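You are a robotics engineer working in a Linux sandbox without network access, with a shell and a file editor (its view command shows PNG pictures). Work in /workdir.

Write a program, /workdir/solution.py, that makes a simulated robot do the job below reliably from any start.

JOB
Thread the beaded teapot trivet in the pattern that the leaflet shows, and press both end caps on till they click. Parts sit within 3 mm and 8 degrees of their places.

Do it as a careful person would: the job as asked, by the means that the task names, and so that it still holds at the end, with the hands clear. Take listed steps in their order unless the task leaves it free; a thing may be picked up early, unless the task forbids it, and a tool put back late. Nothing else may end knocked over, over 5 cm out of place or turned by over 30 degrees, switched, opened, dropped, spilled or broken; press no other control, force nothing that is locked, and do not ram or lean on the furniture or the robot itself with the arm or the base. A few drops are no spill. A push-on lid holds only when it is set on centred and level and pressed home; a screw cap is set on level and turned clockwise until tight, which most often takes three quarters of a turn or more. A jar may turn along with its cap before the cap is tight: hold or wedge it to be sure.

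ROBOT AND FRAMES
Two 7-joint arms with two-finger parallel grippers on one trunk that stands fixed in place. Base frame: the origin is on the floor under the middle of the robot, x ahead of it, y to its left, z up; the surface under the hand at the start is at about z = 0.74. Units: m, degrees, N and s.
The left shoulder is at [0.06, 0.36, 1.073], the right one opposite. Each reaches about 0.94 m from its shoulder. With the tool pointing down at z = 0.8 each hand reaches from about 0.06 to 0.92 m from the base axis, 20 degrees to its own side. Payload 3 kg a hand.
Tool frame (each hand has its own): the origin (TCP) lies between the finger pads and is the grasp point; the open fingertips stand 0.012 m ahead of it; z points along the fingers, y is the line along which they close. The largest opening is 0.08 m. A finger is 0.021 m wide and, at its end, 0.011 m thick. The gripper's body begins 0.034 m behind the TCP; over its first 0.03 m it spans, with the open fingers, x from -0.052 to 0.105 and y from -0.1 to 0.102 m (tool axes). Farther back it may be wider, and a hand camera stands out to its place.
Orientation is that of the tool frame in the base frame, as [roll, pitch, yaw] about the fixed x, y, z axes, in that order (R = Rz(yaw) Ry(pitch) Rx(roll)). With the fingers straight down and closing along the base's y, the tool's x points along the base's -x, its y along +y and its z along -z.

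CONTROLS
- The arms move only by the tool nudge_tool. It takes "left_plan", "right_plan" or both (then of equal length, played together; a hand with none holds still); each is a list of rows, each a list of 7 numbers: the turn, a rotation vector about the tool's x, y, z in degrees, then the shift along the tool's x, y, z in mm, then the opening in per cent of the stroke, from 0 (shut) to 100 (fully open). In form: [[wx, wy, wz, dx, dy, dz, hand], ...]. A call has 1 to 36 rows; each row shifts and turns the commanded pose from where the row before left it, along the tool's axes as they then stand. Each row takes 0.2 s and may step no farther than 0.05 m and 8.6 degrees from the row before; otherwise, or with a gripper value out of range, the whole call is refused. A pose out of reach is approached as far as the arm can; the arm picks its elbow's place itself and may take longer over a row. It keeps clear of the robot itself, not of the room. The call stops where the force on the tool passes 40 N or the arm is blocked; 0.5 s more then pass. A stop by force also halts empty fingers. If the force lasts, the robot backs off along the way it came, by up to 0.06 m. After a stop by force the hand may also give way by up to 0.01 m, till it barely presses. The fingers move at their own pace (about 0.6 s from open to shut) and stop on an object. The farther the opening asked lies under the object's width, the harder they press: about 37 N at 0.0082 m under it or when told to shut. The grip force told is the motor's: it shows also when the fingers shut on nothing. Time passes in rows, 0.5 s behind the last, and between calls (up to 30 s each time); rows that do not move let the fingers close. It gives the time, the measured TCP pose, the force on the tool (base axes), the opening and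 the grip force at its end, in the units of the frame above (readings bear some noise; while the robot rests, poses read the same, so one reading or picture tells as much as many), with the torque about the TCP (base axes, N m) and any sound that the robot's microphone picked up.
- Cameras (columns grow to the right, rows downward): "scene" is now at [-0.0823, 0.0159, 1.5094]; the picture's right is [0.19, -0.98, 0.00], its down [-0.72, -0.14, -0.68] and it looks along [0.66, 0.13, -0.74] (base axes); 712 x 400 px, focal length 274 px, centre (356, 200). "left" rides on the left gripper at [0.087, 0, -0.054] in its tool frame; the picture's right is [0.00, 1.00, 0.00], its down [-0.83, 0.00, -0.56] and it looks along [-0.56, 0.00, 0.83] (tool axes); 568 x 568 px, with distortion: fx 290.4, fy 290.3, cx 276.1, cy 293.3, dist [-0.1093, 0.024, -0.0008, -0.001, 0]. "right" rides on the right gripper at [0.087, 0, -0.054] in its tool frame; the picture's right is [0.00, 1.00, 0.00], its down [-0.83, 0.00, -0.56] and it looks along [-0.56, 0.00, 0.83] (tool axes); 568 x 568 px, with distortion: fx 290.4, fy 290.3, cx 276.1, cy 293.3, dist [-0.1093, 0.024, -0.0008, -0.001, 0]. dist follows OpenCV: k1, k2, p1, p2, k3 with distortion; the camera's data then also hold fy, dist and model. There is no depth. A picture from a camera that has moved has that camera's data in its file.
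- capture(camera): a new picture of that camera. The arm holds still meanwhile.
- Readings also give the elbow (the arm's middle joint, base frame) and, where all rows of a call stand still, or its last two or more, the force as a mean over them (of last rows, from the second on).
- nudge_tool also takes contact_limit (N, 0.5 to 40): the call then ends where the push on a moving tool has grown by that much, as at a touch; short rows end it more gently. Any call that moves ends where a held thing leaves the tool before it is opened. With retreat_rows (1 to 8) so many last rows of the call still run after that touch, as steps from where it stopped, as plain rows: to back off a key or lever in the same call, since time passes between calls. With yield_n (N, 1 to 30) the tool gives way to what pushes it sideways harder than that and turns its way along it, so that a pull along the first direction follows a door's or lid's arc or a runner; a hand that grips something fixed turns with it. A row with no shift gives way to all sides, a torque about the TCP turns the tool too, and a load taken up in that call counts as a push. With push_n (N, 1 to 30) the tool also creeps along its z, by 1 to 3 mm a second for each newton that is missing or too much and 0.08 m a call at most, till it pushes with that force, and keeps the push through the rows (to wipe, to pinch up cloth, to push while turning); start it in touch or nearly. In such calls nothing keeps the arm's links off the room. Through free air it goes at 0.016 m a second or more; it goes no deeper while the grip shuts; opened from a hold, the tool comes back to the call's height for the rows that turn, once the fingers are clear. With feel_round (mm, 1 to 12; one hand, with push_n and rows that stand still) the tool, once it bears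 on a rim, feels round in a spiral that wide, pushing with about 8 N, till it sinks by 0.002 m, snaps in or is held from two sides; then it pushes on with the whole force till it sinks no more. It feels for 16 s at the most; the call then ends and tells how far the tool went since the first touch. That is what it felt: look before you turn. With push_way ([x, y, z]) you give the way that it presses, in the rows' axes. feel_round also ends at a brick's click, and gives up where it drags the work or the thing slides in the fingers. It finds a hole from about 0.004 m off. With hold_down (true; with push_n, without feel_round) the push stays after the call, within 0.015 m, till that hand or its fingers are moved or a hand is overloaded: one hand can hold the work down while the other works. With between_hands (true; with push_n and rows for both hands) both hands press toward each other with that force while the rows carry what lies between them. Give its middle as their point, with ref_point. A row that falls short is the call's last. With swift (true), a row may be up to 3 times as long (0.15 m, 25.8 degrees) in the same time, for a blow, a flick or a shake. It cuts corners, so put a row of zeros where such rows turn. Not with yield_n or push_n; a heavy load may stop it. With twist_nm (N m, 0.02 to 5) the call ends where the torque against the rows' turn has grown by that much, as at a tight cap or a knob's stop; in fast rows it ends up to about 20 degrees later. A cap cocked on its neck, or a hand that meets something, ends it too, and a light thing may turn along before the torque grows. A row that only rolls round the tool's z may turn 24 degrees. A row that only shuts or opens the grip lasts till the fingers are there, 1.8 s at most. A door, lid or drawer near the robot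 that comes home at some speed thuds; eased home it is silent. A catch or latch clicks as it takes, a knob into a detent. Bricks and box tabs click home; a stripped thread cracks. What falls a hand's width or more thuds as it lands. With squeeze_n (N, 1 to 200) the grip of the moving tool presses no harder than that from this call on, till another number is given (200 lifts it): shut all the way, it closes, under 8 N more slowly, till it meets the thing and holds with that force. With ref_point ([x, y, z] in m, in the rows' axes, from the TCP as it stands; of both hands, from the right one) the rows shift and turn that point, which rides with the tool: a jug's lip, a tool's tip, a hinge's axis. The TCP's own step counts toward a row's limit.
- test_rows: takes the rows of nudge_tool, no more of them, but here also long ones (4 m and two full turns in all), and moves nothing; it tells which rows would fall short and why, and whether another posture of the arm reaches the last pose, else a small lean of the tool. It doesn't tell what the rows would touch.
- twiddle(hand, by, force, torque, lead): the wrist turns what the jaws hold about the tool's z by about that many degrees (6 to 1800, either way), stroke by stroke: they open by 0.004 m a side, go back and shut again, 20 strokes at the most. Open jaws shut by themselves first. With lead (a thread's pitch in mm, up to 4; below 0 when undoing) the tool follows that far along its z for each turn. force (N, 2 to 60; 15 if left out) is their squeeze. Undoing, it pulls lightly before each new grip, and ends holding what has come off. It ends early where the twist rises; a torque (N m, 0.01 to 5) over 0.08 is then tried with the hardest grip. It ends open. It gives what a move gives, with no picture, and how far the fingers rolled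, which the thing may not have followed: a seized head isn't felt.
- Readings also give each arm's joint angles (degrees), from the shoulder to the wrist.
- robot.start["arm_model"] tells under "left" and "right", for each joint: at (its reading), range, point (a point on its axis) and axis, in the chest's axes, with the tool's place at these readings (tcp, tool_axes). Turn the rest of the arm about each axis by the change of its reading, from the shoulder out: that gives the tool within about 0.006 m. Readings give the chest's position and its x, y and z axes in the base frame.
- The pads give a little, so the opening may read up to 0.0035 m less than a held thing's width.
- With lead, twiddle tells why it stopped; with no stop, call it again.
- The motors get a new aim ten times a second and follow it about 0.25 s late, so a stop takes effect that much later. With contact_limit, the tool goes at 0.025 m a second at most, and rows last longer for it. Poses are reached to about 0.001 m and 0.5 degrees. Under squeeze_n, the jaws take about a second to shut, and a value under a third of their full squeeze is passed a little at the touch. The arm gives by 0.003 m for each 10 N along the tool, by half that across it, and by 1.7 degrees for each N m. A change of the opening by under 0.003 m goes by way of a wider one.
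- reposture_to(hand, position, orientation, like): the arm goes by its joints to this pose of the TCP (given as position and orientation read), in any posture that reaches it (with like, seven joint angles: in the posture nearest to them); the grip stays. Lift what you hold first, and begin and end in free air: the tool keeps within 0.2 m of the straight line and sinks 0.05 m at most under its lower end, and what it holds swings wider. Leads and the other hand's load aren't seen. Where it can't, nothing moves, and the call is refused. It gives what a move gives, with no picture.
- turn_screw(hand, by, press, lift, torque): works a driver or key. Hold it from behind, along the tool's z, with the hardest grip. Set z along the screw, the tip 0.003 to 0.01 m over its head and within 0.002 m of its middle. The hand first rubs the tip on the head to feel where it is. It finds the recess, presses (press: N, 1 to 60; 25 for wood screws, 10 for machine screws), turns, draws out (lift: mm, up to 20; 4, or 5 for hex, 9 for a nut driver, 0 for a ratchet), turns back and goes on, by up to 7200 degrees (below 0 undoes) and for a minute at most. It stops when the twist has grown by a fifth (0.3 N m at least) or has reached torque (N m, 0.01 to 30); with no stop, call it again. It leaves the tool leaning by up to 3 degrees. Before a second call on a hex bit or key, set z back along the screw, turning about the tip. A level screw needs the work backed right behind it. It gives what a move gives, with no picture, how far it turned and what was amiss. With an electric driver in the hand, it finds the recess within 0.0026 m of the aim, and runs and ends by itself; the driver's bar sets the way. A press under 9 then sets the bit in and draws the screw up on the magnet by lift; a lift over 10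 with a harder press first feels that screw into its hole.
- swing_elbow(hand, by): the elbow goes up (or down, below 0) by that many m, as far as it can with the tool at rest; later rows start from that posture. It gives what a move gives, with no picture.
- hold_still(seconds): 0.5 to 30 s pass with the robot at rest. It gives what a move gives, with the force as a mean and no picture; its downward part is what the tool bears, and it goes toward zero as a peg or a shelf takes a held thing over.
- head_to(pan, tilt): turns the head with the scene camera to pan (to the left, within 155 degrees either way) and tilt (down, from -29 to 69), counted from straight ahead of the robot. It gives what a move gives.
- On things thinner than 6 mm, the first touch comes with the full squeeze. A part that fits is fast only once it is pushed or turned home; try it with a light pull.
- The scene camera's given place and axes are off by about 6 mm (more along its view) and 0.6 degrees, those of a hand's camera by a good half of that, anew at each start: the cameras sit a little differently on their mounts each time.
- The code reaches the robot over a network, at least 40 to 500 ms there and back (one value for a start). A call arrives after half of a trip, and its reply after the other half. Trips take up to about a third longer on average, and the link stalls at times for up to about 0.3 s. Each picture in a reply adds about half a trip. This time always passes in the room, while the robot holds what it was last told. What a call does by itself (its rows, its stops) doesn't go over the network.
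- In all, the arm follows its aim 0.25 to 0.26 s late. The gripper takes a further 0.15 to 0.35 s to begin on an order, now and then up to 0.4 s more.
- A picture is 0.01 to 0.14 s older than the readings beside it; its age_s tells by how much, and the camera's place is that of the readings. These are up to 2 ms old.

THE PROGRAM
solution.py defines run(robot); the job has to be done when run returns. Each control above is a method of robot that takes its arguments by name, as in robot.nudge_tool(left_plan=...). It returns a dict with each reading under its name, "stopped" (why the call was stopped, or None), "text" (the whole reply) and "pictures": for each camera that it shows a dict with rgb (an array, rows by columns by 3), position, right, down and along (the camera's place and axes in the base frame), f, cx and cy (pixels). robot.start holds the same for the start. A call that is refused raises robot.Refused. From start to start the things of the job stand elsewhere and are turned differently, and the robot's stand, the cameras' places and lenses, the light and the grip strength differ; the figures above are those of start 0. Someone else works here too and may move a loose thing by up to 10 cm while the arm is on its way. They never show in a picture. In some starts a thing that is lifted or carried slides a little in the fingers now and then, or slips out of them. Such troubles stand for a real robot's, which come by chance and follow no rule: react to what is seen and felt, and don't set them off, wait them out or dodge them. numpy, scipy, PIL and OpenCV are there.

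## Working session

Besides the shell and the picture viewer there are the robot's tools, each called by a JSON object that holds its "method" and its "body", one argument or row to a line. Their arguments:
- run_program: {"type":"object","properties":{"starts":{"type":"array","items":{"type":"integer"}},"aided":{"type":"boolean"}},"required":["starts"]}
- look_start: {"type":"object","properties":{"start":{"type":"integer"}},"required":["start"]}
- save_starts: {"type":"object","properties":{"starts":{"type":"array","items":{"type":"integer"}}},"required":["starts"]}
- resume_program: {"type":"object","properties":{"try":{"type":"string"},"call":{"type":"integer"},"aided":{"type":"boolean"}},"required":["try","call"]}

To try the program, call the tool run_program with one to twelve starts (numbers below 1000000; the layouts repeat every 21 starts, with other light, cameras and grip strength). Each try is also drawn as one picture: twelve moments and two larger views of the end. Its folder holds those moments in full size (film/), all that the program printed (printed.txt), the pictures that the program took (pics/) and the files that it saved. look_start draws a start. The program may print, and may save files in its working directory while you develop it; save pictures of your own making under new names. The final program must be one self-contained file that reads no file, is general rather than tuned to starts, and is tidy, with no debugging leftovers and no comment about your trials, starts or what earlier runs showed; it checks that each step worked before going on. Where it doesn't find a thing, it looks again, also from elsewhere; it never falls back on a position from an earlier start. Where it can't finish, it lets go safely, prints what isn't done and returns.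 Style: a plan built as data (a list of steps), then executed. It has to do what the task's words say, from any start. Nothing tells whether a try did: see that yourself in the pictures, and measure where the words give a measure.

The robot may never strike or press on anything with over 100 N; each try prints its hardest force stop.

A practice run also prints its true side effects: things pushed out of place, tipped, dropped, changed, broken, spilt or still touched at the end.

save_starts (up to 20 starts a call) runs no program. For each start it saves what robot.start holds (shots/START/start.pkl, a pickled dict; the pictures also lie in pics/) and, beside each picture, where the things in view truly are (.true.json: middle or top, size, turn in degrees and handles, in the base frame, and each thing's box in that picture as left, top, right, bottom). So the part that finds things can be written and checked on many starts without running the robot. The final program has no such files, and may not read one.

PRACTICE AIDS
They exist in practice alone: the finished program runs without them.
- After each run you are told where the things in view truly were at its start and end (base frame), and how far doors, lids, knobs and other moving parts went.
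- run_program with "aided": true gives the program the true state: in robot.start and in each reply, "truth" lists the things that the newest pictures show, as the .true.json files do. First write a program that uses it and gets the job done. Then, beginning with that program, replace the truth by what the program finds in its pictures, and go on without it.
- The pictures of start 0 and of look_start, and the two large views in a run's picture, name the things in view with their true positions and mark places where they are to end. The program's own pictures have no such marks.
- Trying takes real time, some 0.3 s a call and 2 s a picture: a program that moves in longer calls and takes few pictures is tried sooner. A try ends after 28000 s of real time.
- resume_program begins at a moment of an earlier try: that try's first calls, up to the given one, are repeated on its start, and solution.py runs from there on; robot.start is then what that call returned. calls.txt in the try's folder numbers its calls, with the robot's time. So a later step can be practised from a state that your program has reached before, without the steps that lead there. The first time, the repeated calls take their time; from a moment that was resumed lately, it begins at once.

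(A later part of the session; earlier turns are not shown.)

```bash
cd /workdir; cat src/h_job.py
```

```text
# ---------------------------------------------------------------- doing the job

# Views of one half of the board: x and y from its middle, yaw, pitch and distance (for the left hand).
SURVEY = [(0.02, 0.24, 0, 12, 0.30), (0.0, 0.22, -85, 0, 0.29), (0.0, 0.24, -165, 0, 0.27), (0.0, 0.22, 60, 5, 0.27),
          (0.15, 0.10, -10, -10, 0.24), (-0.08, 0.06, -30, 15, 0.27)]
SEARCH = [(0.20, 0.28, -20, 15, 0.22), (0.20, 0.05, -60, 10, 0.22), (0.05, 0.04, -100, 0, 0.24),
          (-0.10, 0.10, -120, 0, 0.24), (-0.10, 0.34, -60, 0, 0.24), (0.08, 0.42, 20, 0, 0.26)]
ROD_VIEWS = (-50, 45, -130)
ATTEMPTS = 8


class Job:
    """The robot's skills for this job; each raises Trouble where it did not work."""

    def __init__(self, robot):
        self.robot = robot
        self.arms = [Arm(robot, "left"), Arm(robot, "right")]
        self.world = None
        self.held = None  # the part in the hand, in the tool frame
        self.board_colour = {}
        self.not_found = set()

    # ------------------------------------------------------------ looking

    def use(self, arm):
        for other in self.arms:
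            if other is not arm:
                self.arm = other
                other.park()
        self.arm = arm
        return arm

    def look(self):
        view = self.arm.look()
        self.board_colour[self.arm] = view.balance(self.world.board, self.board_colour.get(self.arm))
        view.blockers = [self.world.trivet_box()]
        return view

    def look_from(self, pose):
        self.arm.opening = STROKE
        self.arm.travel(pose)
        return self.look()

    def sweep(self, arm, stations):
        self.use(arm)
        poses = [arm.viewpoint(np.array([*(self.world.board + (x, arm.side * y)), BOARD_Z]), arm.side * yaw, pitch, distance, 0.95)
                 for x, y, yaw, pitch, distance in stations]
        return [self.look_from(pose) for pose in poses if pose is not None]

    def find_board(self):
        views = [View(picture) for picture in self.robot.start["pictures"].values()]
        for pan in (0, 25, -25, None):
            board = find_board(views, 0.004)
            if board is not None:
                self.world = World(board)
                return
            if pan is not None:
                self.robot.head_to(pan=pan, tilt=45)
                views.append(View(self.robot.capture(camera="scene")["pictures"]["scene"]))
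        raise Trouble("the work board is not in sight")

    def survey(self):
        """Looks the board over with each hand, finds how the cameras sit, and then where everything is."""
        world, views = self.world, []
        for arm in reversed(self.arms):
            own, sightings = [], []
            for stations in (SURVEY, SEARCH):
                new = self.sweep(arm, stations)
                own += new
                sightings += [s for view in new for s in find_round_parts(view, world.board, world.in_jig, BEAD_KINDS)]
                if (mount := calibrate(sightings, world.board)) is not None:
                    break
            else:
                raise Trouble(f"the {arm.name} camera sees too few beads")
            arm.mount = mount
            note('mount', arm.name, mount * 1000, len(sightings))
            for view in own:
                view.set_mount(mount)
            views += own
        board = find_board(views, 0.002)
        if board is None:
            raise Trouble("the work board is not in sight")
        self.world = World(board)
        self.find_rods(0.008)
        for view in views:
            view.blockers = [self.world.trivet_box()]
        self.world.notice(views)
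        note_world(self.world)

    def rod_view(self, yaw, height):
        """A picture of the rods, or of what is on them at this height."""
        arm = self.arm
        pose = arm.viewpoint(np.array([*self.world.frame[:2], height]), arm.side * yaw, 0, 0.19)
        if pose is None:
            raise Trouble("the rods are out of reach")
        view = self.look_from(pose)
        view.blockers = []
        return view

    def find_rods(self, search):
        world = self.world
        if self.arm not in threading_arms(world, self.arms):
            self.use(threading_arms(world, self.arms)[0])
        frame = fit_frame([self.rod_view(yaw, 0.84) for yaw in ROD_VIEWS], world.frame, world.covered(), search)
        if frame is None:
            raise Trouble("the rods are not where the jig should hold them")
        world.frame = frame

    def close_views(self, point, count):
        """Up to so many poses from which a camera sees a place from near by, each from another side."""
        world = self.world
        obstacles = world.obstacles(None)
        for arm in sorted(self.arms, key=lambda arm: np.linalg.norm(arm.shoulder - point)):
            choices = np.array(list(product(arm.side * YAWS[::2], (0, -15, 15, -30, 30), (0.15, 0.19, 0.24), (0.4, 0.6))))
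            poses = np.column_stack([np.zeros((len(choices), 3)), choices[:, :2], np.zeros(len(choices))])
            axes = tool_axes(poses)
            sights = np.column_stack([-choices[:, 3], 0 * choices[:, 3], np.sqrt(1 - choices[:, 3] ** 2)])
            rays = np.einsum("nij,nj->ni", axes, sights)
            poses[:, :3] = point - rays * choices[:, 2:3] - axes @ CAMERA_PLACE
            usable = (arm.reaches(poses, 0.005) & arm.reaches(at_height(poses, TRAVEL_Z), 0.005) & (poses[:, 2] > 0.80)
                      & (rays[:, 2] < -0.55) & ~crosses_box(point, point - rays * 0.25, world.trivet_box() + [[-0.01], [0.01]]))
            poses, rays, costs = poses[usable], rays[usable], 8 * choices[usable, 2] - rays[usable, 2]
            chosen = []
            while len(chosen) < count and len(poses) and costs.min() < 5:
                best = costs.argmin()
                if room_for_arm(arm, poses[best][None], hand_boxes(STROKE), obstacles)[0] > 0.012:
                    chosen.append(poses[best])
                    costs = costs + 3 * np.maximum(1 - angle_between(rays, rays[best]) / 70, 0)
                costs[best] = np.inf
            if chosen:
                return arm, sorted(chosen, key=lambda pose: pose[3])
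        raise Trouble("a part lies where no camera gets near it")

    def look_round(self, point):
        arm, poses = self.close_views(point, 3)
        self.use(arm)
        views = [self.look_from(pose) for pose in poses]
        self.world.notice(views)
        return views

    def inspect(self, part):
        """Looks at a part from several sides, to be sure of its place and of how it lies."""
        part.inspected = True
        views = self.look_round(part.centre)
        part.inspected = True
        if part in self.world.parts and part.kind.shape != "bar":
            part.judge_axis(views, self.world.board)
            note('inspected', part.kind.name, part.centre, part.axes[:, 2], part.tilt, part.trust)

    def search(self, kind):
        """Looks for missing parts of a kind: where one was last known, at doubtful ones, then all over the board."""
        world = self.world
        note('search', kind.name)
        if kind in world.last_place:
            self.look_round(world.last_place.pop(kind))
        arms = sorted(self.arms, key=lambda arm: arm.parked)
        for sweep in [None, *product((SEARCH, SURVEY), arms)]:
            if sweep is not None:
                world.notice(self.sweep(sweep[1], sweep[0]))
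            for part in sorted(world.parts, key=lambda p: -p.trust):
                if part.kind is kind and part.trust <= 0.9 and not part.inspected and kind in world.missing():
                    self.inspect(part)
            if kind not in world.missing():
                self.not_found.discard(kind)
                return
        self.not_found.add(kind)

    def take_stock(self, needed=None):
        """Searches for whatever is missing; again for a kind that was not found before, once it is needed."""
        for kind in self.world.missing():
            if kind not in self.not_found or kind is needed and not self.world.loose(kind):
                self.search(kind)
        if needed is not None and not self.world.loose(needed):
            raise Trouble(f"no {needed.name} is to be found")

    def look_at_held(self):
        """Measures how the part sits in the fingers, and objects if it has moved too far to be threaded."""
        held = self.held
        view = self.look()
        view.blockers = []
        centre, axes = view.from_tool(held.centre), view.tool_axes @ held.axes
        if held.kind.shape == "bar":
            holes = sight_holes(view, held.kind, centre, axes, 0.003)
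            if holes:
                centre, axes, holes = fit_bar(held.kind, centre, axes, holes, np.array([0.002, 0.0005, 0.001, 2.0, 1.0]))
            steady = len(holes) >= 2 and angle_between(axes[:, 2], UP) < 2.5
            note('held bar', held.centre * 1000, (view.to_tool(centre) - held.centre) * 1000, len(holes), angle_between(axes[:, 2], UP), axes[:, 0])
        else:
            sighting = fit_outline(view, held.kind, centre)
            distance = (centre - view.place) @ sighting.ray
            axis, score = hole_axis(held.kind, view.place + sighting.ray * distance, [view])
            steady = (sighting.support > 0.6 and sighting.miss(centre) < 0.0016 and abs(sighting.distance / distance - 0.98) < 0.06
                      and blob_score(view, held.kind, sighting.point) > 0.2 and (score < 0.25 or angle_between(axis, UP) < 17))
            note('held', held.kind.name, held.centre * 1000, 'miss', round(sighting.miss(centre) * 1000, 2), np.array([sighting.distance / distance, sighting.support, blob_score(view, held.kind, sighting.point), angle_between(axis, UP), score]))
            centre = view.place + sighting.ray * distance
        if not steady:
            raise Trouble(f"the {held.kind.name} has moved in the fingers")
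        held.centre = view.to_tool(centre)

    def is_seated(self, step, view):
        """Whether a picture shows the part of this step in its place."""
        part = self.world.seated(step)
        if part.kind.shape == "bar":
            heights = bar_end_heights(view, part.kind, self.world.frame, part.centre[2])
            note('bar ends', heights)
            return all(height is not None and abs(height) < 0.003 for height in heights)
        sighting = fit_outline(view, part.kind, part.centre)
        note('seat', step, (sighting.point - part.centre) * 1000, round(sighting.miss(part.centre) * 1000, 2), sighting.support, blob_score(view, part.kind, part.centre))
        return sighting.miss(part.centre) < 0.003 and blob_score(view, part.kind, sighting.point) > 0.2

    def confirm_seated(self, step):
        for yaw in (-35, 10, -60):
            view = self.rod_view(yaw, seat_of(step))
            note('refit', fit_frame([view], self.world.frame, self.world.covered(), 0.002))
            if self.is_seated(step, view):
                return True
        return False

    # ------------------------------------------------------------ handling loose parts

    def grip_for(self, part, direct, like=None):
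        arms = self.arms if like is None else [like.arm]
        return choose_grip(self.world, arms, part, direct, self.world.obstacles(part), like)

    def pick(self, part, grip, direct):
        """Takes a part after a look from close above it; false if that look calls for another plan."""
        world, arm = self.world, self.use(grip.arm)
        for _ in range(3):
            arm.opening = grip.opening
            arm.travel(grip.above)
            view = self.look()
            world.notice([view])
            if part not in world.parts:
                return False
            if part.kind.shape != "bar" and not part.inspected:
                part.judge_axis([view], world.board)
                if not part.is_upright or part.last_view is not view:
                    self.inspect(part)
                    return False
            grip = self.grip_for(part, direct, grip)
            if grip is None:
                return False
            if np.all(np.abs(arm.pose - at_height(grip.pose, arm.pose[2])) < (0.012, 0.012, 1, 9, 1, 1)):
                break
        else:
            raise Trouble(f"the {part.kind.name} keeps moving")
        note('pick', part.kind.name, part.centre, arm.name, grip.pose, grip.opening, round(grip.cost, 2), grip.hover, 'err', arm.error * 1000)
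        world.failed.append(grip)
        arm.opening = grip.opening
        goal = arm.aim(grip.pose)
        arm.go(at_height(goal, arm.pose[2]), 0.008)
        if not arm.move(goal, 0.005, contact_limit=4):
            raise Trouble(f"the fingers met something on the way to the {part.kind.name}")
        arm.set_opening(0)
        note('gap', arm.gap)
        if not -0.004 < arm.gap - part.grip_width < 0.002:
            arm.set_opening(grip.opening)
            raise Trouble(f"the fingers did not close on the {part.kind.name}")
        axes = tool_axes(arm.pose)
        self.held = Part(part.kind, (part.centre - arm.true_place()) @ axes, axes.T @ part.axes)
        self.held.square_in_hand()
        world.failed.remove(grip)
        world.parts.remove(part)
        if part.kind.shape == "bar":
            arm.cruise = TRAVEL_Z + 0.04 + 0.5 * abs(self.held.centre[0])
        arm.go(shifted(goal, UP * grip.hover), 0.012)
        return True

    def release(self, opening):
        self.arm.set_opening(opening)
        self.held, self.arm.cruise = None, TRAVEL_Z

    def holds(self):
        return self.held is not None and self.arm.gap > 0.008

    def set_down(self):
        """Sets the held part down on a free spot, as upright as the hand can lean, and looks at it there."""
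        world, arm, held = self.world, self.arm, self.held
        taken = []
        for last in (False, False, True):
            spot = choose_spot(world, self.arms, arm, held, taken)
            if spot is None:
                raise Trouble(f"there is no room for the {held.kind.name}")
            note('spot', spot.pose, round(spot.cost, 2))
            arm.travel(shifted(spot.above, UP * (arm.cruise - TRAVEL_Z)))
            goal = arm.aim(spot.pose)
            if arm.move(shifted(goal, UP * 0.012), 0.005, contact_limit=6 if held.kind.shape == "bar" else 3) or last:
                break
            if not self.holds():
                raise Trouble(f"the {held.kind.name} slipped out")
            taken.append(spot.pose[:3])
        if not arm.reply["stopped"]:
            arm.move(shifted(goal, -UP * 0.004), 0.0015, contact_limit=5 if held.kind.shape == "bar" else 2.5)
        note('down', (arm.true_place() - spot.pose[:3]) * 1000, arm.reply['stopped'], arm.reading('contact_force'))
        self.release(spot.opening)
        part = carried(held, spot.pose)
        part.settle()
        world.parts.append(part)
        arm.go(spot.above, 0.012)
        world.notice([self.look()])

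    def relocate(self, part, depth=0):
        """Moves a part to where it is easy to take; first a neighbour, if that is in the fingers' way."""
        world = self.world
        grip = self.grip_for(part, False)
        if grip is not None:
            if self.pick(part, grip, False):
                self.set_down()
            return
        grip = choose_grip(world, self.arms, part, False, world.obstacles(None, loose=False))
        if grip is None or depth == 2:
            raise Trouble(f"no hand gets at the {part.kind.name}")
        boxes = hand_boxes(grip.opening, part.grip_width)
        others = [other for other in world.parts if other is not part]
        self.relocate(min(others, key=lambda other: room_for_boxes(grip.pose[None], boxes, other.spheres(0))[0]), depth + 1)

    def make_room(self):
        """Moves away what lies so near the rods that the growing trivet would be in the fingers' way."""
        world = self.world
        for _ in range(16):
            self.take_stock()
            cramped = [part for part in world.all_loose() if world.distance_to_rods(part) < 0.085
                       and choose_grip(world, self.arms, part, True, world.obstacles(part, finished=True)) is None]
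            if not cramped:
                return
            self.relocate(cramped[0])

    def fetch(self, kind):
        """Ends with an upright part of this kind in a hand that reaches the rods."""
        world = self.world
        for _ in range(12):
            self.take_stock(kind)
            parts = world.loose(kind)
            grips = [(grip, part) for part in parts if (grip := self.grip_for(part, True))]
            if grips:
                grip, part = min(grips, key=lambda pair: pair[0].cost + 3 * world.distance_to_rods(pair[1]))
                if self.pick(part, grip, True):
                    return
                continue
            part = min(parts, key=lambda part: getattr(self.grip_for(part, False), "cost", np.inf))
            if part.inspected or on_board(world.board, part.centre) and part.is_upright:
                self.relocate(part)
            else:
                self.inspect(part)
        raise Trouble(f"no {kind.name} would stand upright within reach")

    # ------------------------------------------------------------ building the trivet

    def bring_over_rods(self, step):
        """Fetches the part of a step and holds it just above the tips of the rods."""
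        kind = PATTERN[step][0]
        self.fetch(kind)
        arm = self.arm
        arm.travel(thread_pose(self.world, arm, step, self.held.centre, arm.cruise))
        height = ROD_TIPS.max() + 0.008 + kind.height / 2 + self.held.centre[2]
        for _ in range(2 if kind.shape == "bar" else 1):
            self.look_at_held()
            if not arm.move(arm.aim(thread_pose(self.world, arm, step, self.held.centre, height)), 0.005, contact_limit=3):
                raise Trouble(f"the {kind.name} met something above the rods")

    def let_go_on_rods(self):
        self.release(self.held.kind.width + 0.010)
        self.arm.rise(0.015)

    def thread(self, step):
        """Lowers a bead or bar on to the rods and lets it slide home."""
        kind, rod = PATTERN[step]
        self.bring_over_rods(step)
        arm, held = self.arm, self.held
        tip = ROD_TIPS.min() if rod is None else ROD_TIPS[rod]
        height = max(0.874 if tip > 0.89 else 0.868, seat_of(step) + held.centre[2] + 0.0015)
        arm.move(arm.aim(thread_pose(self.world, arm, step, held.centre, height)), 0.003, contact_limit=6)
        entered = (ROD_TIPS.max() if rod is None else tip) - (arm.true_place()[2] - held.centre[2] - kind.height / 2)
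        note('thread', step, round(entered * 1000, 1), arm.reply['stopped'], arm.reading('contact_force'))
        if entered < 0.006 and self.holds():
            raise Trouble(f"the {kind.name} did not go on")
        self.let_go_on_rods()

    def press_cap(self, step):
        """Sets a cap on its rod and presses it till it clicks."""
        self.bring_over_rods(step)
        arm, held = self.arm, self.held
        home = arm.aim(thread_pose(self.world, arm, step, held.centre, seat_of(step) - 0.001 + held.centre[2]))
        if not arm.move(shifted(home, UP * 0.003), 0.003, contact_limit=6):
            raise Trouble("the end cap did not go on")
        arm.move(shifted(home, -UP * 0.008), 0.0012, contact_limit=22)
        note('cap', step, (arm.true_place() - home[:3] - arm.error) * 1000, arm.reply['stopped'], arm.reading('contact_force'), arm.reply['text'][-200:])
        clicked = "snap" in arm.reply["text"] or "click" in arm.reply["text"]
        arm.go(home, 0.004)
        self.let_go_on_rods()
        if not clicked:
            raise Trouble("the end cap did not click")

    def fit(self, step):
        """One step of the leaflet, with a look to see that the part is in its place."""
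        (self.press_cap if PATTERN[step][0] is CAP else self.thread)(step)
        if not self.confirm_seated(step):
            raise Trouble(f"the {PATTERN[step][0].name} is not in its place")
        self.world.done = step + 1

    def recover(self):
        """Frees the hand after trouble: a part that it still holds is set down on the board."""
        arm = self.arm
        if self.held is not None and not self.holds():
            self.world.last_place[self.held.kind] = np.array([*arm.pose[:2], BOARD_Z + 0.01])
            self.held, arm.cruise = None, TRAVEL_Z
        arm.rise(0.012)
        if self.held is not None:
            self.set_down()

    def retire(self):
        for arm in sorted(self.arms, key=lambda arm: arm is not self.arm):
            arm.park()


def make_plan(job):
    """The job as a list of steps: what each achieves, and the skill and arguments that do it."""
    plan = [("find the work board", job.find_board, ()),
            ("find the rods and the parts", job.survey, ()),
            ("make room round the rods", job.make_room, ())]
    for step, (kind, rod) in enumerate(PATTERN):
        where = "all rods" if rod is None else f"rod {rod + 1}"
        plan.append((f"put the {kind.name} on {where} (part {step + 1} of {len(PATTERN)})", job.fit, (step,)))
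    return plan


def carry_out(job, skill, arguments):
    """Tries a step till it works; returns the last trouble if it never does."""
    trouble = None
    for _ in range(ATTEMPTS):
        try:
            if trouble is not None:
                job.recover()
            skill(*arguments)
            return None
        except (Trouble, job.robot.Refused) as problem:
            trouble = problem
            note('TROUBLE', problem); print('T', job.world.done, str(problem)[:70])
    return trouble


def run(robot):
    job = Job(robot)
    for name, skill, arguments in make_plan(job):
        trouble = carry_out(job, skill, arguments)
        if trouble is not None:
            print(f"Not done: could not {name}, nor any later step: {trouble}.")
            carry_out(job, job.recover, ())
            break
    else:
        print("The trivet is threaded and both end caps are on.")
    carry_out(job, job.retire, ())
```

```bash
cd /workdir; cat src/f_world.py src/g_grip.py
```

```text
# ---------------------------------------------------------------- what is where


@dataclass(eq=False)
class Part:
    """A loose part.  The last of its axes runs through its hole; a bar's first runs along it."""
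    kind: Kind
    centre: np.ndarray
    axes: np.ndarray = field(default_factory=lambda: np.eye(3))
    evidence: list = field(default_factory=list)
    last_view: View = None
    inspected: bool = False
    credit: float = 0.0

    @property
    def tilt(self):
        return angle_between(self.axes[:, 2], UP)

    @property
    def is_upright(self):
        return self.tilt < (3.5 if self.kind.shape == "bar" else 14)

    @property
    def upright_size(self):
        """How tall the part is as it lies."""
        if self.kind.shape == "bar":
            return np.abs(self.axes[2, 1:]) @ (self.kind.width, self.kind.height)
        return self.kind.height if self.is_upright else self.kind.width

    @property
    def grip_width(self):
        return self.kind.height if self.kind.shape == "bar" and self.tilt > 45 else self.kind.width

    @property
    def grip_width_in_hand(self):
        return self.kind.height if self.kind.shape == "bar" and abs(self.axes[1, 2]) > 0.7 else self.kind.width

    @property
    def trust(self):
        if self.kind.shape == "bar":
            return 3.0
        return self.credit + sum(4 * (s.support - 0.7) * min(2 * blob_score(s.view, s.kind, s.point), 1) for s in self.evidence)

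    def set_axis(self, axis):
        self.axes = np.column_stack([*across(axis), axis])

    def judge_axis(self, views, board):
        """Finds how a bead or cap lies.  An upright bead shows its hole, an upright cap does not."""
        axis, score = hole_axis(self.kind, self.centre, views)
        note('axis', self.kind.name, axis, round(score, 2), len(views))
        if score < 0.25:
            upright = self.kind is CAP and on_board(board, self.centre)
            axis = UP if upright else unit([0.0, 1.0, 0.01])
        self.set_axis(axis)
        if self.is_upright:
            self.set_axis(UP)

    def square_in_hand(self):
        """What closing fingers do to a part given in the tool frame: they centre it, and square a bar."""
        self.centre[1] = 0.0
        if self.kind.shape == "bar":
            way = unit(self.axes[:, 0] * [1, 0, 1])
            closing = 1 + np.abs(self.axes[1, 1:]).argmax()
            pressed = np.array([0.0, np.sign(self.axes[1, closing]), 0.0])
            self.axes = bar_axes(way, pressed if closing == 2 else np.cross(way, pressed))

    def settle(self):
        """How a part comes to lie when it is let go of on the board."""
        self.credit = 1.0
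        if self.kind.shape == "bar":
            way = unit(self.axes[:, 0] * [1, 1, 0])
            self.axes = bar_axes(way, UP if self.tilt < 45 else np.cross(way, UP))
        elif self.tilt < 25:
            self.set_axis(UP)

    def spheres(self, margin):
        """The part as spheres [x, y, z, radius]."""
        if self.kind.shape != "bar":
            return np.array([[*self.centre, self.kind.width / 2 + margin]])
        half = np.array([BAR_LENGTH, self.kind.width, self.kind.height]) / 2 - 0.002
        local = np.array(list(product(np.linspace(-1, 1, 26), np.linspace(-1, 1, 3), (-1, 1)))) * half
        return spheres(self.centre + local @ self.axes.T, 0.0025 + margin)


def spheres(points, radius):
    points = np.asarray(points, float).reshape(-1, 3)
    return np.column_stack([points, np.full(len(points), radius)])


def line(start, end, step=0.004):
    return np.linspace(start, end, int(np.linalg.norm(np.subtract(end, start)) / step) + 2)


def seat_of(step):
    """The height of the middle of the pattern's part at this step, once it is on."""
    kind, rod = PATTERN[step]
    below = [k.height for k, r in PATTERN[:step] if r is None or r == (rod or 0)]
    return BASE_Z + sum(below) + kind.height / 2


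class World:
    """The board, the row of rods with what is on it, and the loose parts."""

    def __init__(self, board):
        self.board = board
        self.frame = np.array([*(board + JIG_PLACE), 0.0])
        self.done = 0
        self.parts = []
        self.failed = []
        self.last_place = {}

    def seated(self, step):
        """The part of a step of the pattern, in its place on the rods."""
        kind, rod = PATTERN[step]
        if rod is None:
            return Part(kind, np.array([*self.frame[:2], seat_of(step)]), bar_axes(row_way(self.frame)))
        return Part(kind, rod_point(self.frame, rod, seat_of(step)))

    def covered(self):
        """Up to what height each rod is filled."""
        return [BASE_Z + sum(k.height for k, r in PATTERN[:self.done] if r in (None, rod)) for rod in range(4)]

    def trivet_box(self):
        low = np.array([self.frame[0] - 0.013, self.frame[1] - 0.078, BASE_Z])
        return np.array([low, [low[0] + 0.026, low[1] + 0.156, max(self.covered()) + 0.001]])

    def wanted(self, kind):
        return sum(k is kind for k, _ in PATTERN[self.done:])

    def loose(self, kind):
        """The parts of a kind that are surely there, the best seen first."""
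        parts = sorted((p for p in self.parts if p.kind is kind), key=lambda p: -p.trust)
        return [p for p in parts if p.trust > 0.9][:self.wanted(kind)]

    def all_loose(self):
        return [part for kind in ROUND_KINDS + BAR_KINDS for part in self.loose(kind)]

    def missing(self):
        return [kind for kind in ROUND_KINDS + BAR_KINDS if len(self.loose(kind)) < self.wanted(kind)]

    def forget(self, part):
        self.parts.remove(part)
        self.last_place[part.kind] = part.centre

    def in_jig(self, places):
        return np.all(np.abs(places[..., :2] - self.board - JIG_PLACE) < JIG_HALF + 0.004, axis=-1)

    def taken(self, places):
        """Places where the jig or a bar is, so that no bead or cap can be."""
        taken = self.in_jig(places)
        for bar in (p for p in self.parts if p.kind.shape == "bar"):
            offset = (places - bar.centre) * [1, 1, 0]
            along = offset @ bar.axes[:, 0]
            aside = np.linalg.norm(offset - along[..., None] * bar.axes[:, 0], axis=-1)
            taken = taken | (np.abs(along) < BAR_LENGTH / 2 + 0.004) & (aside < 0.015)
        return taken

    def notice(self, views):
        """Brings the loose parts up to date with new pictures."""
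        for kind in BAR_KINDS:
            if self.wanted(kind):
                self.notice_bar(kind, views)
        for view in views:
            self.notice_round_parts(view)

    def notice_round_parts(self, view):
        for sighting in find_round_parts(view, self.board, self.taken):
            near = [p for p in self.parts if p.kind is sighting.kind and sighting.miss(p.centre) < 0.012]
            part = min(near, key=lambda p: sighting.miss(p.centre), default=None)
            if part is None:
                part = Part(sighting.kind, sighting.point)
                self.parts.append(part)
            elif part.last_view is view:
                continue
            elif sighting.miss(part.centre) > 0.003:
                if sighting.support < 0.85:
                    continue
                part.evidence, part.inspected = [], False
            part.evidence = part.evidence[-5:] + [sighting]
            part.centre, part.last_view = locate(part.evidence, self.board), view
        for part in [p for p in self.parts if p.kind.shape != "bar" and p.last_view is not view]:
            if self.in_plain_sight(view, part, part.centre) and blob_score(view, part.kind, part.centre) < 0.15:
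                self.forget(part)

    def in_plain_sight(self, view, part, point):
        """Whether nothing that is known hides a point of a part from a camera."""
        ray, distance = unit(point - view.place), np.linalg.norm(point - view.place)
        others = self.standing([p for p in self.parts if p is not part], self.done)
        offsets = others[:, :3] - view.place
        hides = (np.linalg.norm(np.cross(offsets, ray), axis=1) < others[:, 3] + 0.002) & (offsets @ ray < distance)
        return distance < 0.33 and ray[2] < -0.5 and not hides.any() and view.sees(point + circle(ray, 8) * 0.012).all()

    def notice_bar(self, kind, views):
        known = next((p for p in self.parts if p.kind is kind), None)
        leeway = np.array([0.01, 0.01, 0.002, 2.0, 8.0])

        def confirmed(centre, axes, slack):
            holes = [hole for view in views if np.linalg.norm(view.place - centre) < 0.36
                     for hole in sight_holes(view, kind, centre, axes, slack)]
            level = bar_axes(unit(axes[:, 0] * [1, 1, 0]))
            resting = np.array([*centre[:2], BOARD_Z + kind.height / 2 if centre[2] > BOARD_Z else centre[2]])
            return fit_bar(kind, resting, level, holes, leeway) if holes else (centre, axes, [])

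        def count(holes):
            return len({number for number, _, _ in holes})

        if known is not None and known.tilt < 30:
            centre, axes, holes = confirmed(known.centre, known.axes, 0.004)
            expected = sum(any(self.in_plain_sight(view, known, mouth) for view in views)
                           for mouth in hole_mouths(kind, known.centre, known.axes))
            if count(holes) >= max(2, expected):
                known.centre, known.axes, known.last_view = centre, axes, views[-1]
                return
            if expected < 2:
                return
        guesses = [guess for view in views if (guess := find_bar(view, kind, self.board, self.in_jig))]
        fits = [confirmed(centre, axes, 0.006) for centre, axes in guesses]
        centre, axes, holes = max(fits, key=lambda fit: len(fit[2]), default=(None, None, []))
        if count(holes) >= 3:
            self.parts = [p for p in self.parts if p is not known] + [Part(kind, centre, axes, last_view=views[-1])]
        elif known is not None and known.tilt < 30:
            self.forget(known)

    def standing(self, parts, steps):
        """The rods, the pattern's first steps on them, and loose parts, as spheres with a safety margin."""
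        rods = [spheres(line(rod_point(self.frame, rod, BASE_Z), rod_point(self.frame, rod, tip - 0.002), 0.005), 0.0055)
                for rod, tip in enumerate(ROD_TIPS)]
        return np.concatenate(rods + [self.seated(step).spheres(0.002) for step in range(steps)]
                              + [part.spheres(0.001) for part in parts])

    def fixtures(self):
        """The jig and the pegs as spheres."""
        middle = self.board + JIG_PLACE
        jig = [[*(middle + (JIG_HALF - 0.002) * (u, v)), JIG_Z - 0.002]
               for u, v in product(np.linspace(-1, 1, 7), np.linspace(-1, 1, 29))]
        pegs = [[*(self.board + peg), BOARD_Z + 0.003] for peg in PEGS]
        return np.concatenate([spheres(jig, 0.0035), spheres(pegs, 0.0045)])

    def surroundings(self):
        """The ropes and the board's edges as spheres."""
        x, y = self.board
        ropes = [spheres(line([x + dx, y + start, TABLE_Z + 0.0078], [x + dx, y + end, TABLE_Z + 0.0078]), radius)
                 for dx, start, end, radius in ROPES]
        corners = [[*(self.board + BOARD_HALF * sign), BOARD_Z] for sign in ((-1, -1), (1, -1), (1, 1), (-1, 1))]
        return np.concatenate(ropes + [spheres(line(a, b, 0.006), 0.0005) for a, b in zip(corners, corners[1:])])

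    def distance_to_rods(self, part):
        rods = np.array([rod_point(self.frame, rod, 0.0)[:2] for rod in range(4)])
        return np.linalg.norm(part.spheres(0)[:, None, :2] - rods, axis=-1).min()

    def obstacles(self, without, finished=False, loose=True):
        """All that a hand must keep clear of; with the trivet as it is now, or as it will be."""
        others = [part for part in self.parts if loose and part is not without]
        steps = len(PATTERN) - 1 if finished else self.done
        return np.concatenate([self.standing(others, steps), self.fixtures(), self.surroundings()])
# ---------------------------------------------------------------- choosing grips and places

LEANS = np.array(list(product((0, -8, 8, -15, 15, -22, 22, -28, 28, 36, 44), (0, -7, 7, -14, 14))), float)
YAWS = np.arange(-200.0, 111.0, 10.0)  # of the left hand; the right hand's are their mirror image
THREAD_YAW = -90.0
BOX_CORNERS = np.array(list(product((0, 1), repeat=3)))


@dataclass(eq=False)
class Grip:
    """Where a hand takes a part or sets it down, and from what height above that it may come fast."""
    arm: Arm
    pose: np.ndarray
    opening: float
    cost: float
    hover: float = 0.06

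    @property
    def above(self):
        return shifted(self.pose, UP * self.hover)


def clear_of_floor(world, poses, boxes):
    """Whether the hand stays above the board and the table, and in front of the leaflet."""
    corners = boxes[:, BOX_CORNERS, np.arange(3)].reshape(-1, 3)
    points = poses[:, None, :3] + corners @ tool_axes(poses).transpose(0, 2, 1)
    floor = np.where(on_board(world.board, points, -0.001), BOARD_Z, TABLE_Z) + np.where(corners[:, 2] > 0, 0.0012, 0.004)
    return np.all((points[..., 2] > floor) & (points[..., 0] < world.board[0] + LEAFLET_X - 0.005), axis=1)


def room_for_boxes(poses, boxes, obstacles):
    """How far boxes that ride with the hand stay clear of spheres."""
    obstacles = obstacles[np.linalg.norm(obstacles[:, None, :3] - poses[:, :3], axis=-1).min(1) < 0.22]
    local = ((obstacles[:, :3] - poses[:, None, :3]) @ tool_axes(poses)).astype(np.float32)
    room = np.ones(len(poses))
    for low, high in boxes.astype(np.float32):
        outside = np.maximum(np.maximum(low - local, local - high), 0)
        gaps = np.sqrt(np.einsum("nmi,nmi->nm", outside, outside)) - obstacles[:, 3]
        room = np.minimum(room, gaps.min(1, initial=1.0))
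    return room


def room_for_arm(arm, poses, boxes, obstacles):
    """How far the hand, the wrist and the forearm stay clear of spheres."""
    wrist, forearm, _ = arm.posture(poses)
    along = tool_axes(poses)[..., 2]
    back = poses[:, :3] - WRIST_BACK * along
    bulge = wrist - arm.side * 0.055 * unit(np.cross(UP, forearm))
    tall = obstacles[obstacles[:, 2] > 0.83]
    room = room_for_boxes(poses, boxes, obstacles)
    for start, span, radius in ((back, 0.07 * along, 0.047), (back, wrist - back, 0.06),
                                (wrist, -0.25 * forearm, 0.06), (bulge, -0.15 * forearm, 0.055)):
        offsets, span = tall[:, :3] - start[:, None], span[:, None]
        offsets -= np.clip(dot(offsets, span) / dot(span, span), 0, 1)[..., None] * span
        room = np.minimum(room, (np.linalg.norm(offsets, axis=-1) - radius - tall[:, 3]).min(1))
    return room


def best_pose(world, arm, poses, costs, width, obstacles, own=None):
    """The cheapest of these poses that the arm reaches with room for its open fingers, or None."""
    for lift in (0.0, 0.17):
        keep = arm.reaches(poses + [0, 0, lift, 0, 0, 0])
        poses, costs = poses[keep], costs[keep]
        if not len(poses):
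            return None
    costs = costs + 0.5 * ~arm.reaches(poses, spare=0.012)
    best = None
    for opening, extra in ((width + 0.014, 0.0), (width + 0.007, 0.5)):
        boxes = hand_boxes(opening, width)
        order = np.argsort(costs)
        for batch in np.array_split(order, len(order) // 48 + 1):
            if best is not None and costs[batch[0]] + extra >= best.cost:
                break
            batch = batch[clear_of_floor(world, poses[batch], boxes)]
            if not len(batch):
                continue
            room = room_for_arm(arm, poses[batch], boxes, obstacles)
            if own is not None:
                room = np.minimum(room, room_for_boxes(poses[batch], boxes[6:], own))
            total = np.where(room > 0, costs[batch] + extra + 400 * np.maximum(0.004 - room, 0), np.inf)
            if total.min() < (best.cost if best else np.inf):
                best = Grip(arm, poses[batch[total.argmin()]], opening, total.min())
    while best is not None and best.hover < 0.15:
        if room_for_arm(arm, best.above[None], hand_boxes(best.opening), obstacles)[0] > 0.007:
            break
        best.hover += 0.03
    return best


def tilts_after(part, axes):
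    """For hands with these axes round a part: its tilt once the hand has taken each of the leans."""
    ups = tool_axes(np.column_stack([np.zeros((len(LEANS), 4)), LEANS]))[:, 2]
    cosines = (part.axes[:, 2] @ axes) @ ups.T
    return np.degrees(np.arccos(np.clip(cosines if part.kind is CAP else np.abs(cosines), -1, 1)))


def grip_poses(arm, part, upright_only):
    """Poses of a hand round a part, with their costs."""
    leans = LEANS[:1] if upright_only else LEANS
    if part.kind.shape == "bar":
        way = part.axes[:, 0]
        yaws = np.degrees(np.arctan2(way[1], way[0])) + np.arange(-360, 361, 180)
        leans = leans[leans[:, 1] == 0]
        offsets = (0, 0.02, 0.04) if upright_only else (0, 0.02, 0.04, 0.055, 0.066, 0.073)
        offsets, depth = np.unique(np.outer(offsets, (1, -1))), 0.014 - part.upright_size / 2
    else:
        way, yaws, offsets, depth = np.zeros(3), arm.side * YAWS, (0,), 0.006 if part.kind is CAP else 0.005
    choices = [(yaw, *lean, offset, lift) for yaw, lean, offset, lift in product(yaws, leans, offsets, (0, 0.0015, 0.003, 0.0045))]
    yaw, pitch, roll, offset, lift = np.array(choices).T
    poses = np.column_stack([part.centre + offset[:, None] * way + lift[:, None] * UP, yaw, pitch, roll])
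    axes = tool_axes(poses)
    poses[:, :3] -= depth * axes[..., 2]
    costs = (0.003 * np.abs(arm.side * yaw - THREAD_YAW) + 0.02 * np.abs(pitch) + 0.04 * np.abs(roll)
             + 20 * np.abs(offset) + 200 * lift)
    if part.kind.shape != "bar":
        costs += 0.1 * tilts_after(part, axes)[:, LEANS[:, 1] == 0].min(1)
        costs[depth - lift * axes[:, 2, 2] > 0.0086] = np.inf
    return poses[costs < np.inf], costs[costs < np.inf]


def thread_pose(world, arm, step, held, height):
    """The pose that has a held part over its place on the rods, with the hand at this height."""
    pose = np.array([0, 0, 0, arm.side * THREAD_YAW + world.frame[2], 0, 0])
    pose[:3] = world.seated(step).centre - tool_axes(pose) @ held
    return at_height(pose, height)


def threading_arms(world, arms):
    """The arms that reach all the rods with ease."""
    poses = np.array([[*rod_point(world.frame, rod, z), 0, 0, 0] for rod in (0, 3) for z in (0.868, TRAVEL_Z)])
    able = [arm for arm in arms if arm.reaches(poses + [0, 0, 0, arm.side * THREAD_YAW, 0, 0], spare=0.02).all()]
    return able or [min(arms, key=lambda arm: np.linalg.norm(arm.shoulder[:2] - world.frame[:2]))]


def choose_grip(world, arms, part, direct, obstacles, like=None):
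    """The best grip on a part, or None.  With a `direct` grip the part can go straight on to the rods."""
    if direct and not part.is_upright:
        return None
    grips = []
    for arm in threading_arms(world, arms) if direct else arms:
        poses, costs = grip_poses(arm, part, direct)
        for earlier, weight in [(grip, 2.0) for grip in world.failed] + [(like, -1.5)]:
            if earlier is not None and earlier.arm is arm:
                spread = (0.015, 0.015, 0.015, 25, 25, 25) if weight > 0 else (0.015, 0.015, 0.015, 8, 8, 8)
                costs = costs + weight * np.exp(-np.sum(((poses - earlier.pose) / spread) ** 2, axis=1))
        own = part.spheres(0.001) if part.kind.shape == "bar" else None
        grips.append(best_pose(world, arm, poses, costs + 0.4 * arm.parked, part.grip_width, obstacles, own))
    return min(filter(None, grips), key=lambda grip: grip.cost, default=None)


def carried(held, pose):
    """A part that is given in the tool frame, with the hand at this pose."""
    axes = tool_axes(pose)
    return Part(held.kind, pose[:3] + axes @ held.centre, axes @ held.axes)


def choose_spot(world, arms, arm, held, avoid=()):
    """Where and how to set a held part down, as upright as can be and easy to take from there; or None."""
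    obstacles = np.concatenate([world.obstacles(None, finished=True), spheres(avoid, 0.03)])
    tree = KDTree(obstacles[:, :2])
    spots = plane_grid(world.board - BOARD_HALF + 0.03, world.board + BOARD_HALF - 0.029, 0.0, 0.015).reshape(-1, 3)
    tilts = tilts_after(held, np.eye(3)) + 0.05 * np.abs(LEANS[:, 1])
    reach = np.linspace(-1, 1, 9)[:, None] * (BAR_LENGTH / 2 - 0.008) if held.kind.shape == "bar" else np.zeros((1, 1))
    for number in np.argsort(tilts)[:12]:
        poses, costs = [], []
        for yaw in arm.side * YAWS[2::3]:
            if held.kind.shape == "bar":
                yaw = round(yaw / 30) * 30
            pose = np.array([0, 0, 0, yaw, *LEANS[number]])
            part = carried(held, pose)
            points = (spots[:, None] + reach * part.axes[:, 0])[..., :2]
            distance, nearest = tree.query(points)
            free = (distance - obstacles[nearest, 3]).min(1) - held.kind.width / 2
            edge = (BOARD_HALF - np.abs(points - world.board)).min((1, 2))
            place = spots - part.centre + UP * (BOARD_Z + part.upright_size / 2)
            cost = (30 * np.maximum(0.03 - free, 0) + 15 * np.maximum(0.09 - edge, 0) + 0.002 * abs(yaw - arm.pose[3])
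                    + 2 * np.linalg.norm(place[:, :2] - arm.pose[:2], axis=1))
            usable = (free > 0.008) & (edge > 0.025)
            poses.append(np.column_stack([place, np.tile(pose[3:], (len(place), 1))])[usable])
            costs.append(cost[usable])
        poses, costs = np.concatenate(poses), np.concatenate(costs)
        lying = poses[:, :3] + tool_axes(poses) @ held.centre
        handy = np.any([other.reaches(np.column_stack([lying, np.tile([other.side * THREAD_YAW, 0, 0], (len(lying), 1))]), 0.025)
                        for other in threading_arms(world, arms)], axis=0)
        costs += 5 * ~handy
        fallback = None
        for _ in range(25):
            spot = best_pose(world, arm, poses, costs, held.grip_width_in_hand, obstacles) if len(poses) else None
            if spot is None:
                break
            part = carried(held, spot.pose)
            part.axes = bar_axes(unit(part.axes[:, 0] * [1, 1, 0])) if held.kind.shape == "bar" else np.eye(3)
            again = choose_grip(world, arms, part, True, obstacles)
            if again is not None and again.cost < 1.6:
                return spot
            fallback = fallback or spot
            keep = (np.linalg.norm(poses[:, :3] - spot.pose[:3], axis=1) > 0.025) | (np.abs(poses[:, 3] - spot.pose[3]) > 100)
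            poses, costs = poses[keep], costs[keep]
        if fallback is not None:
            return fallback
    return None
```

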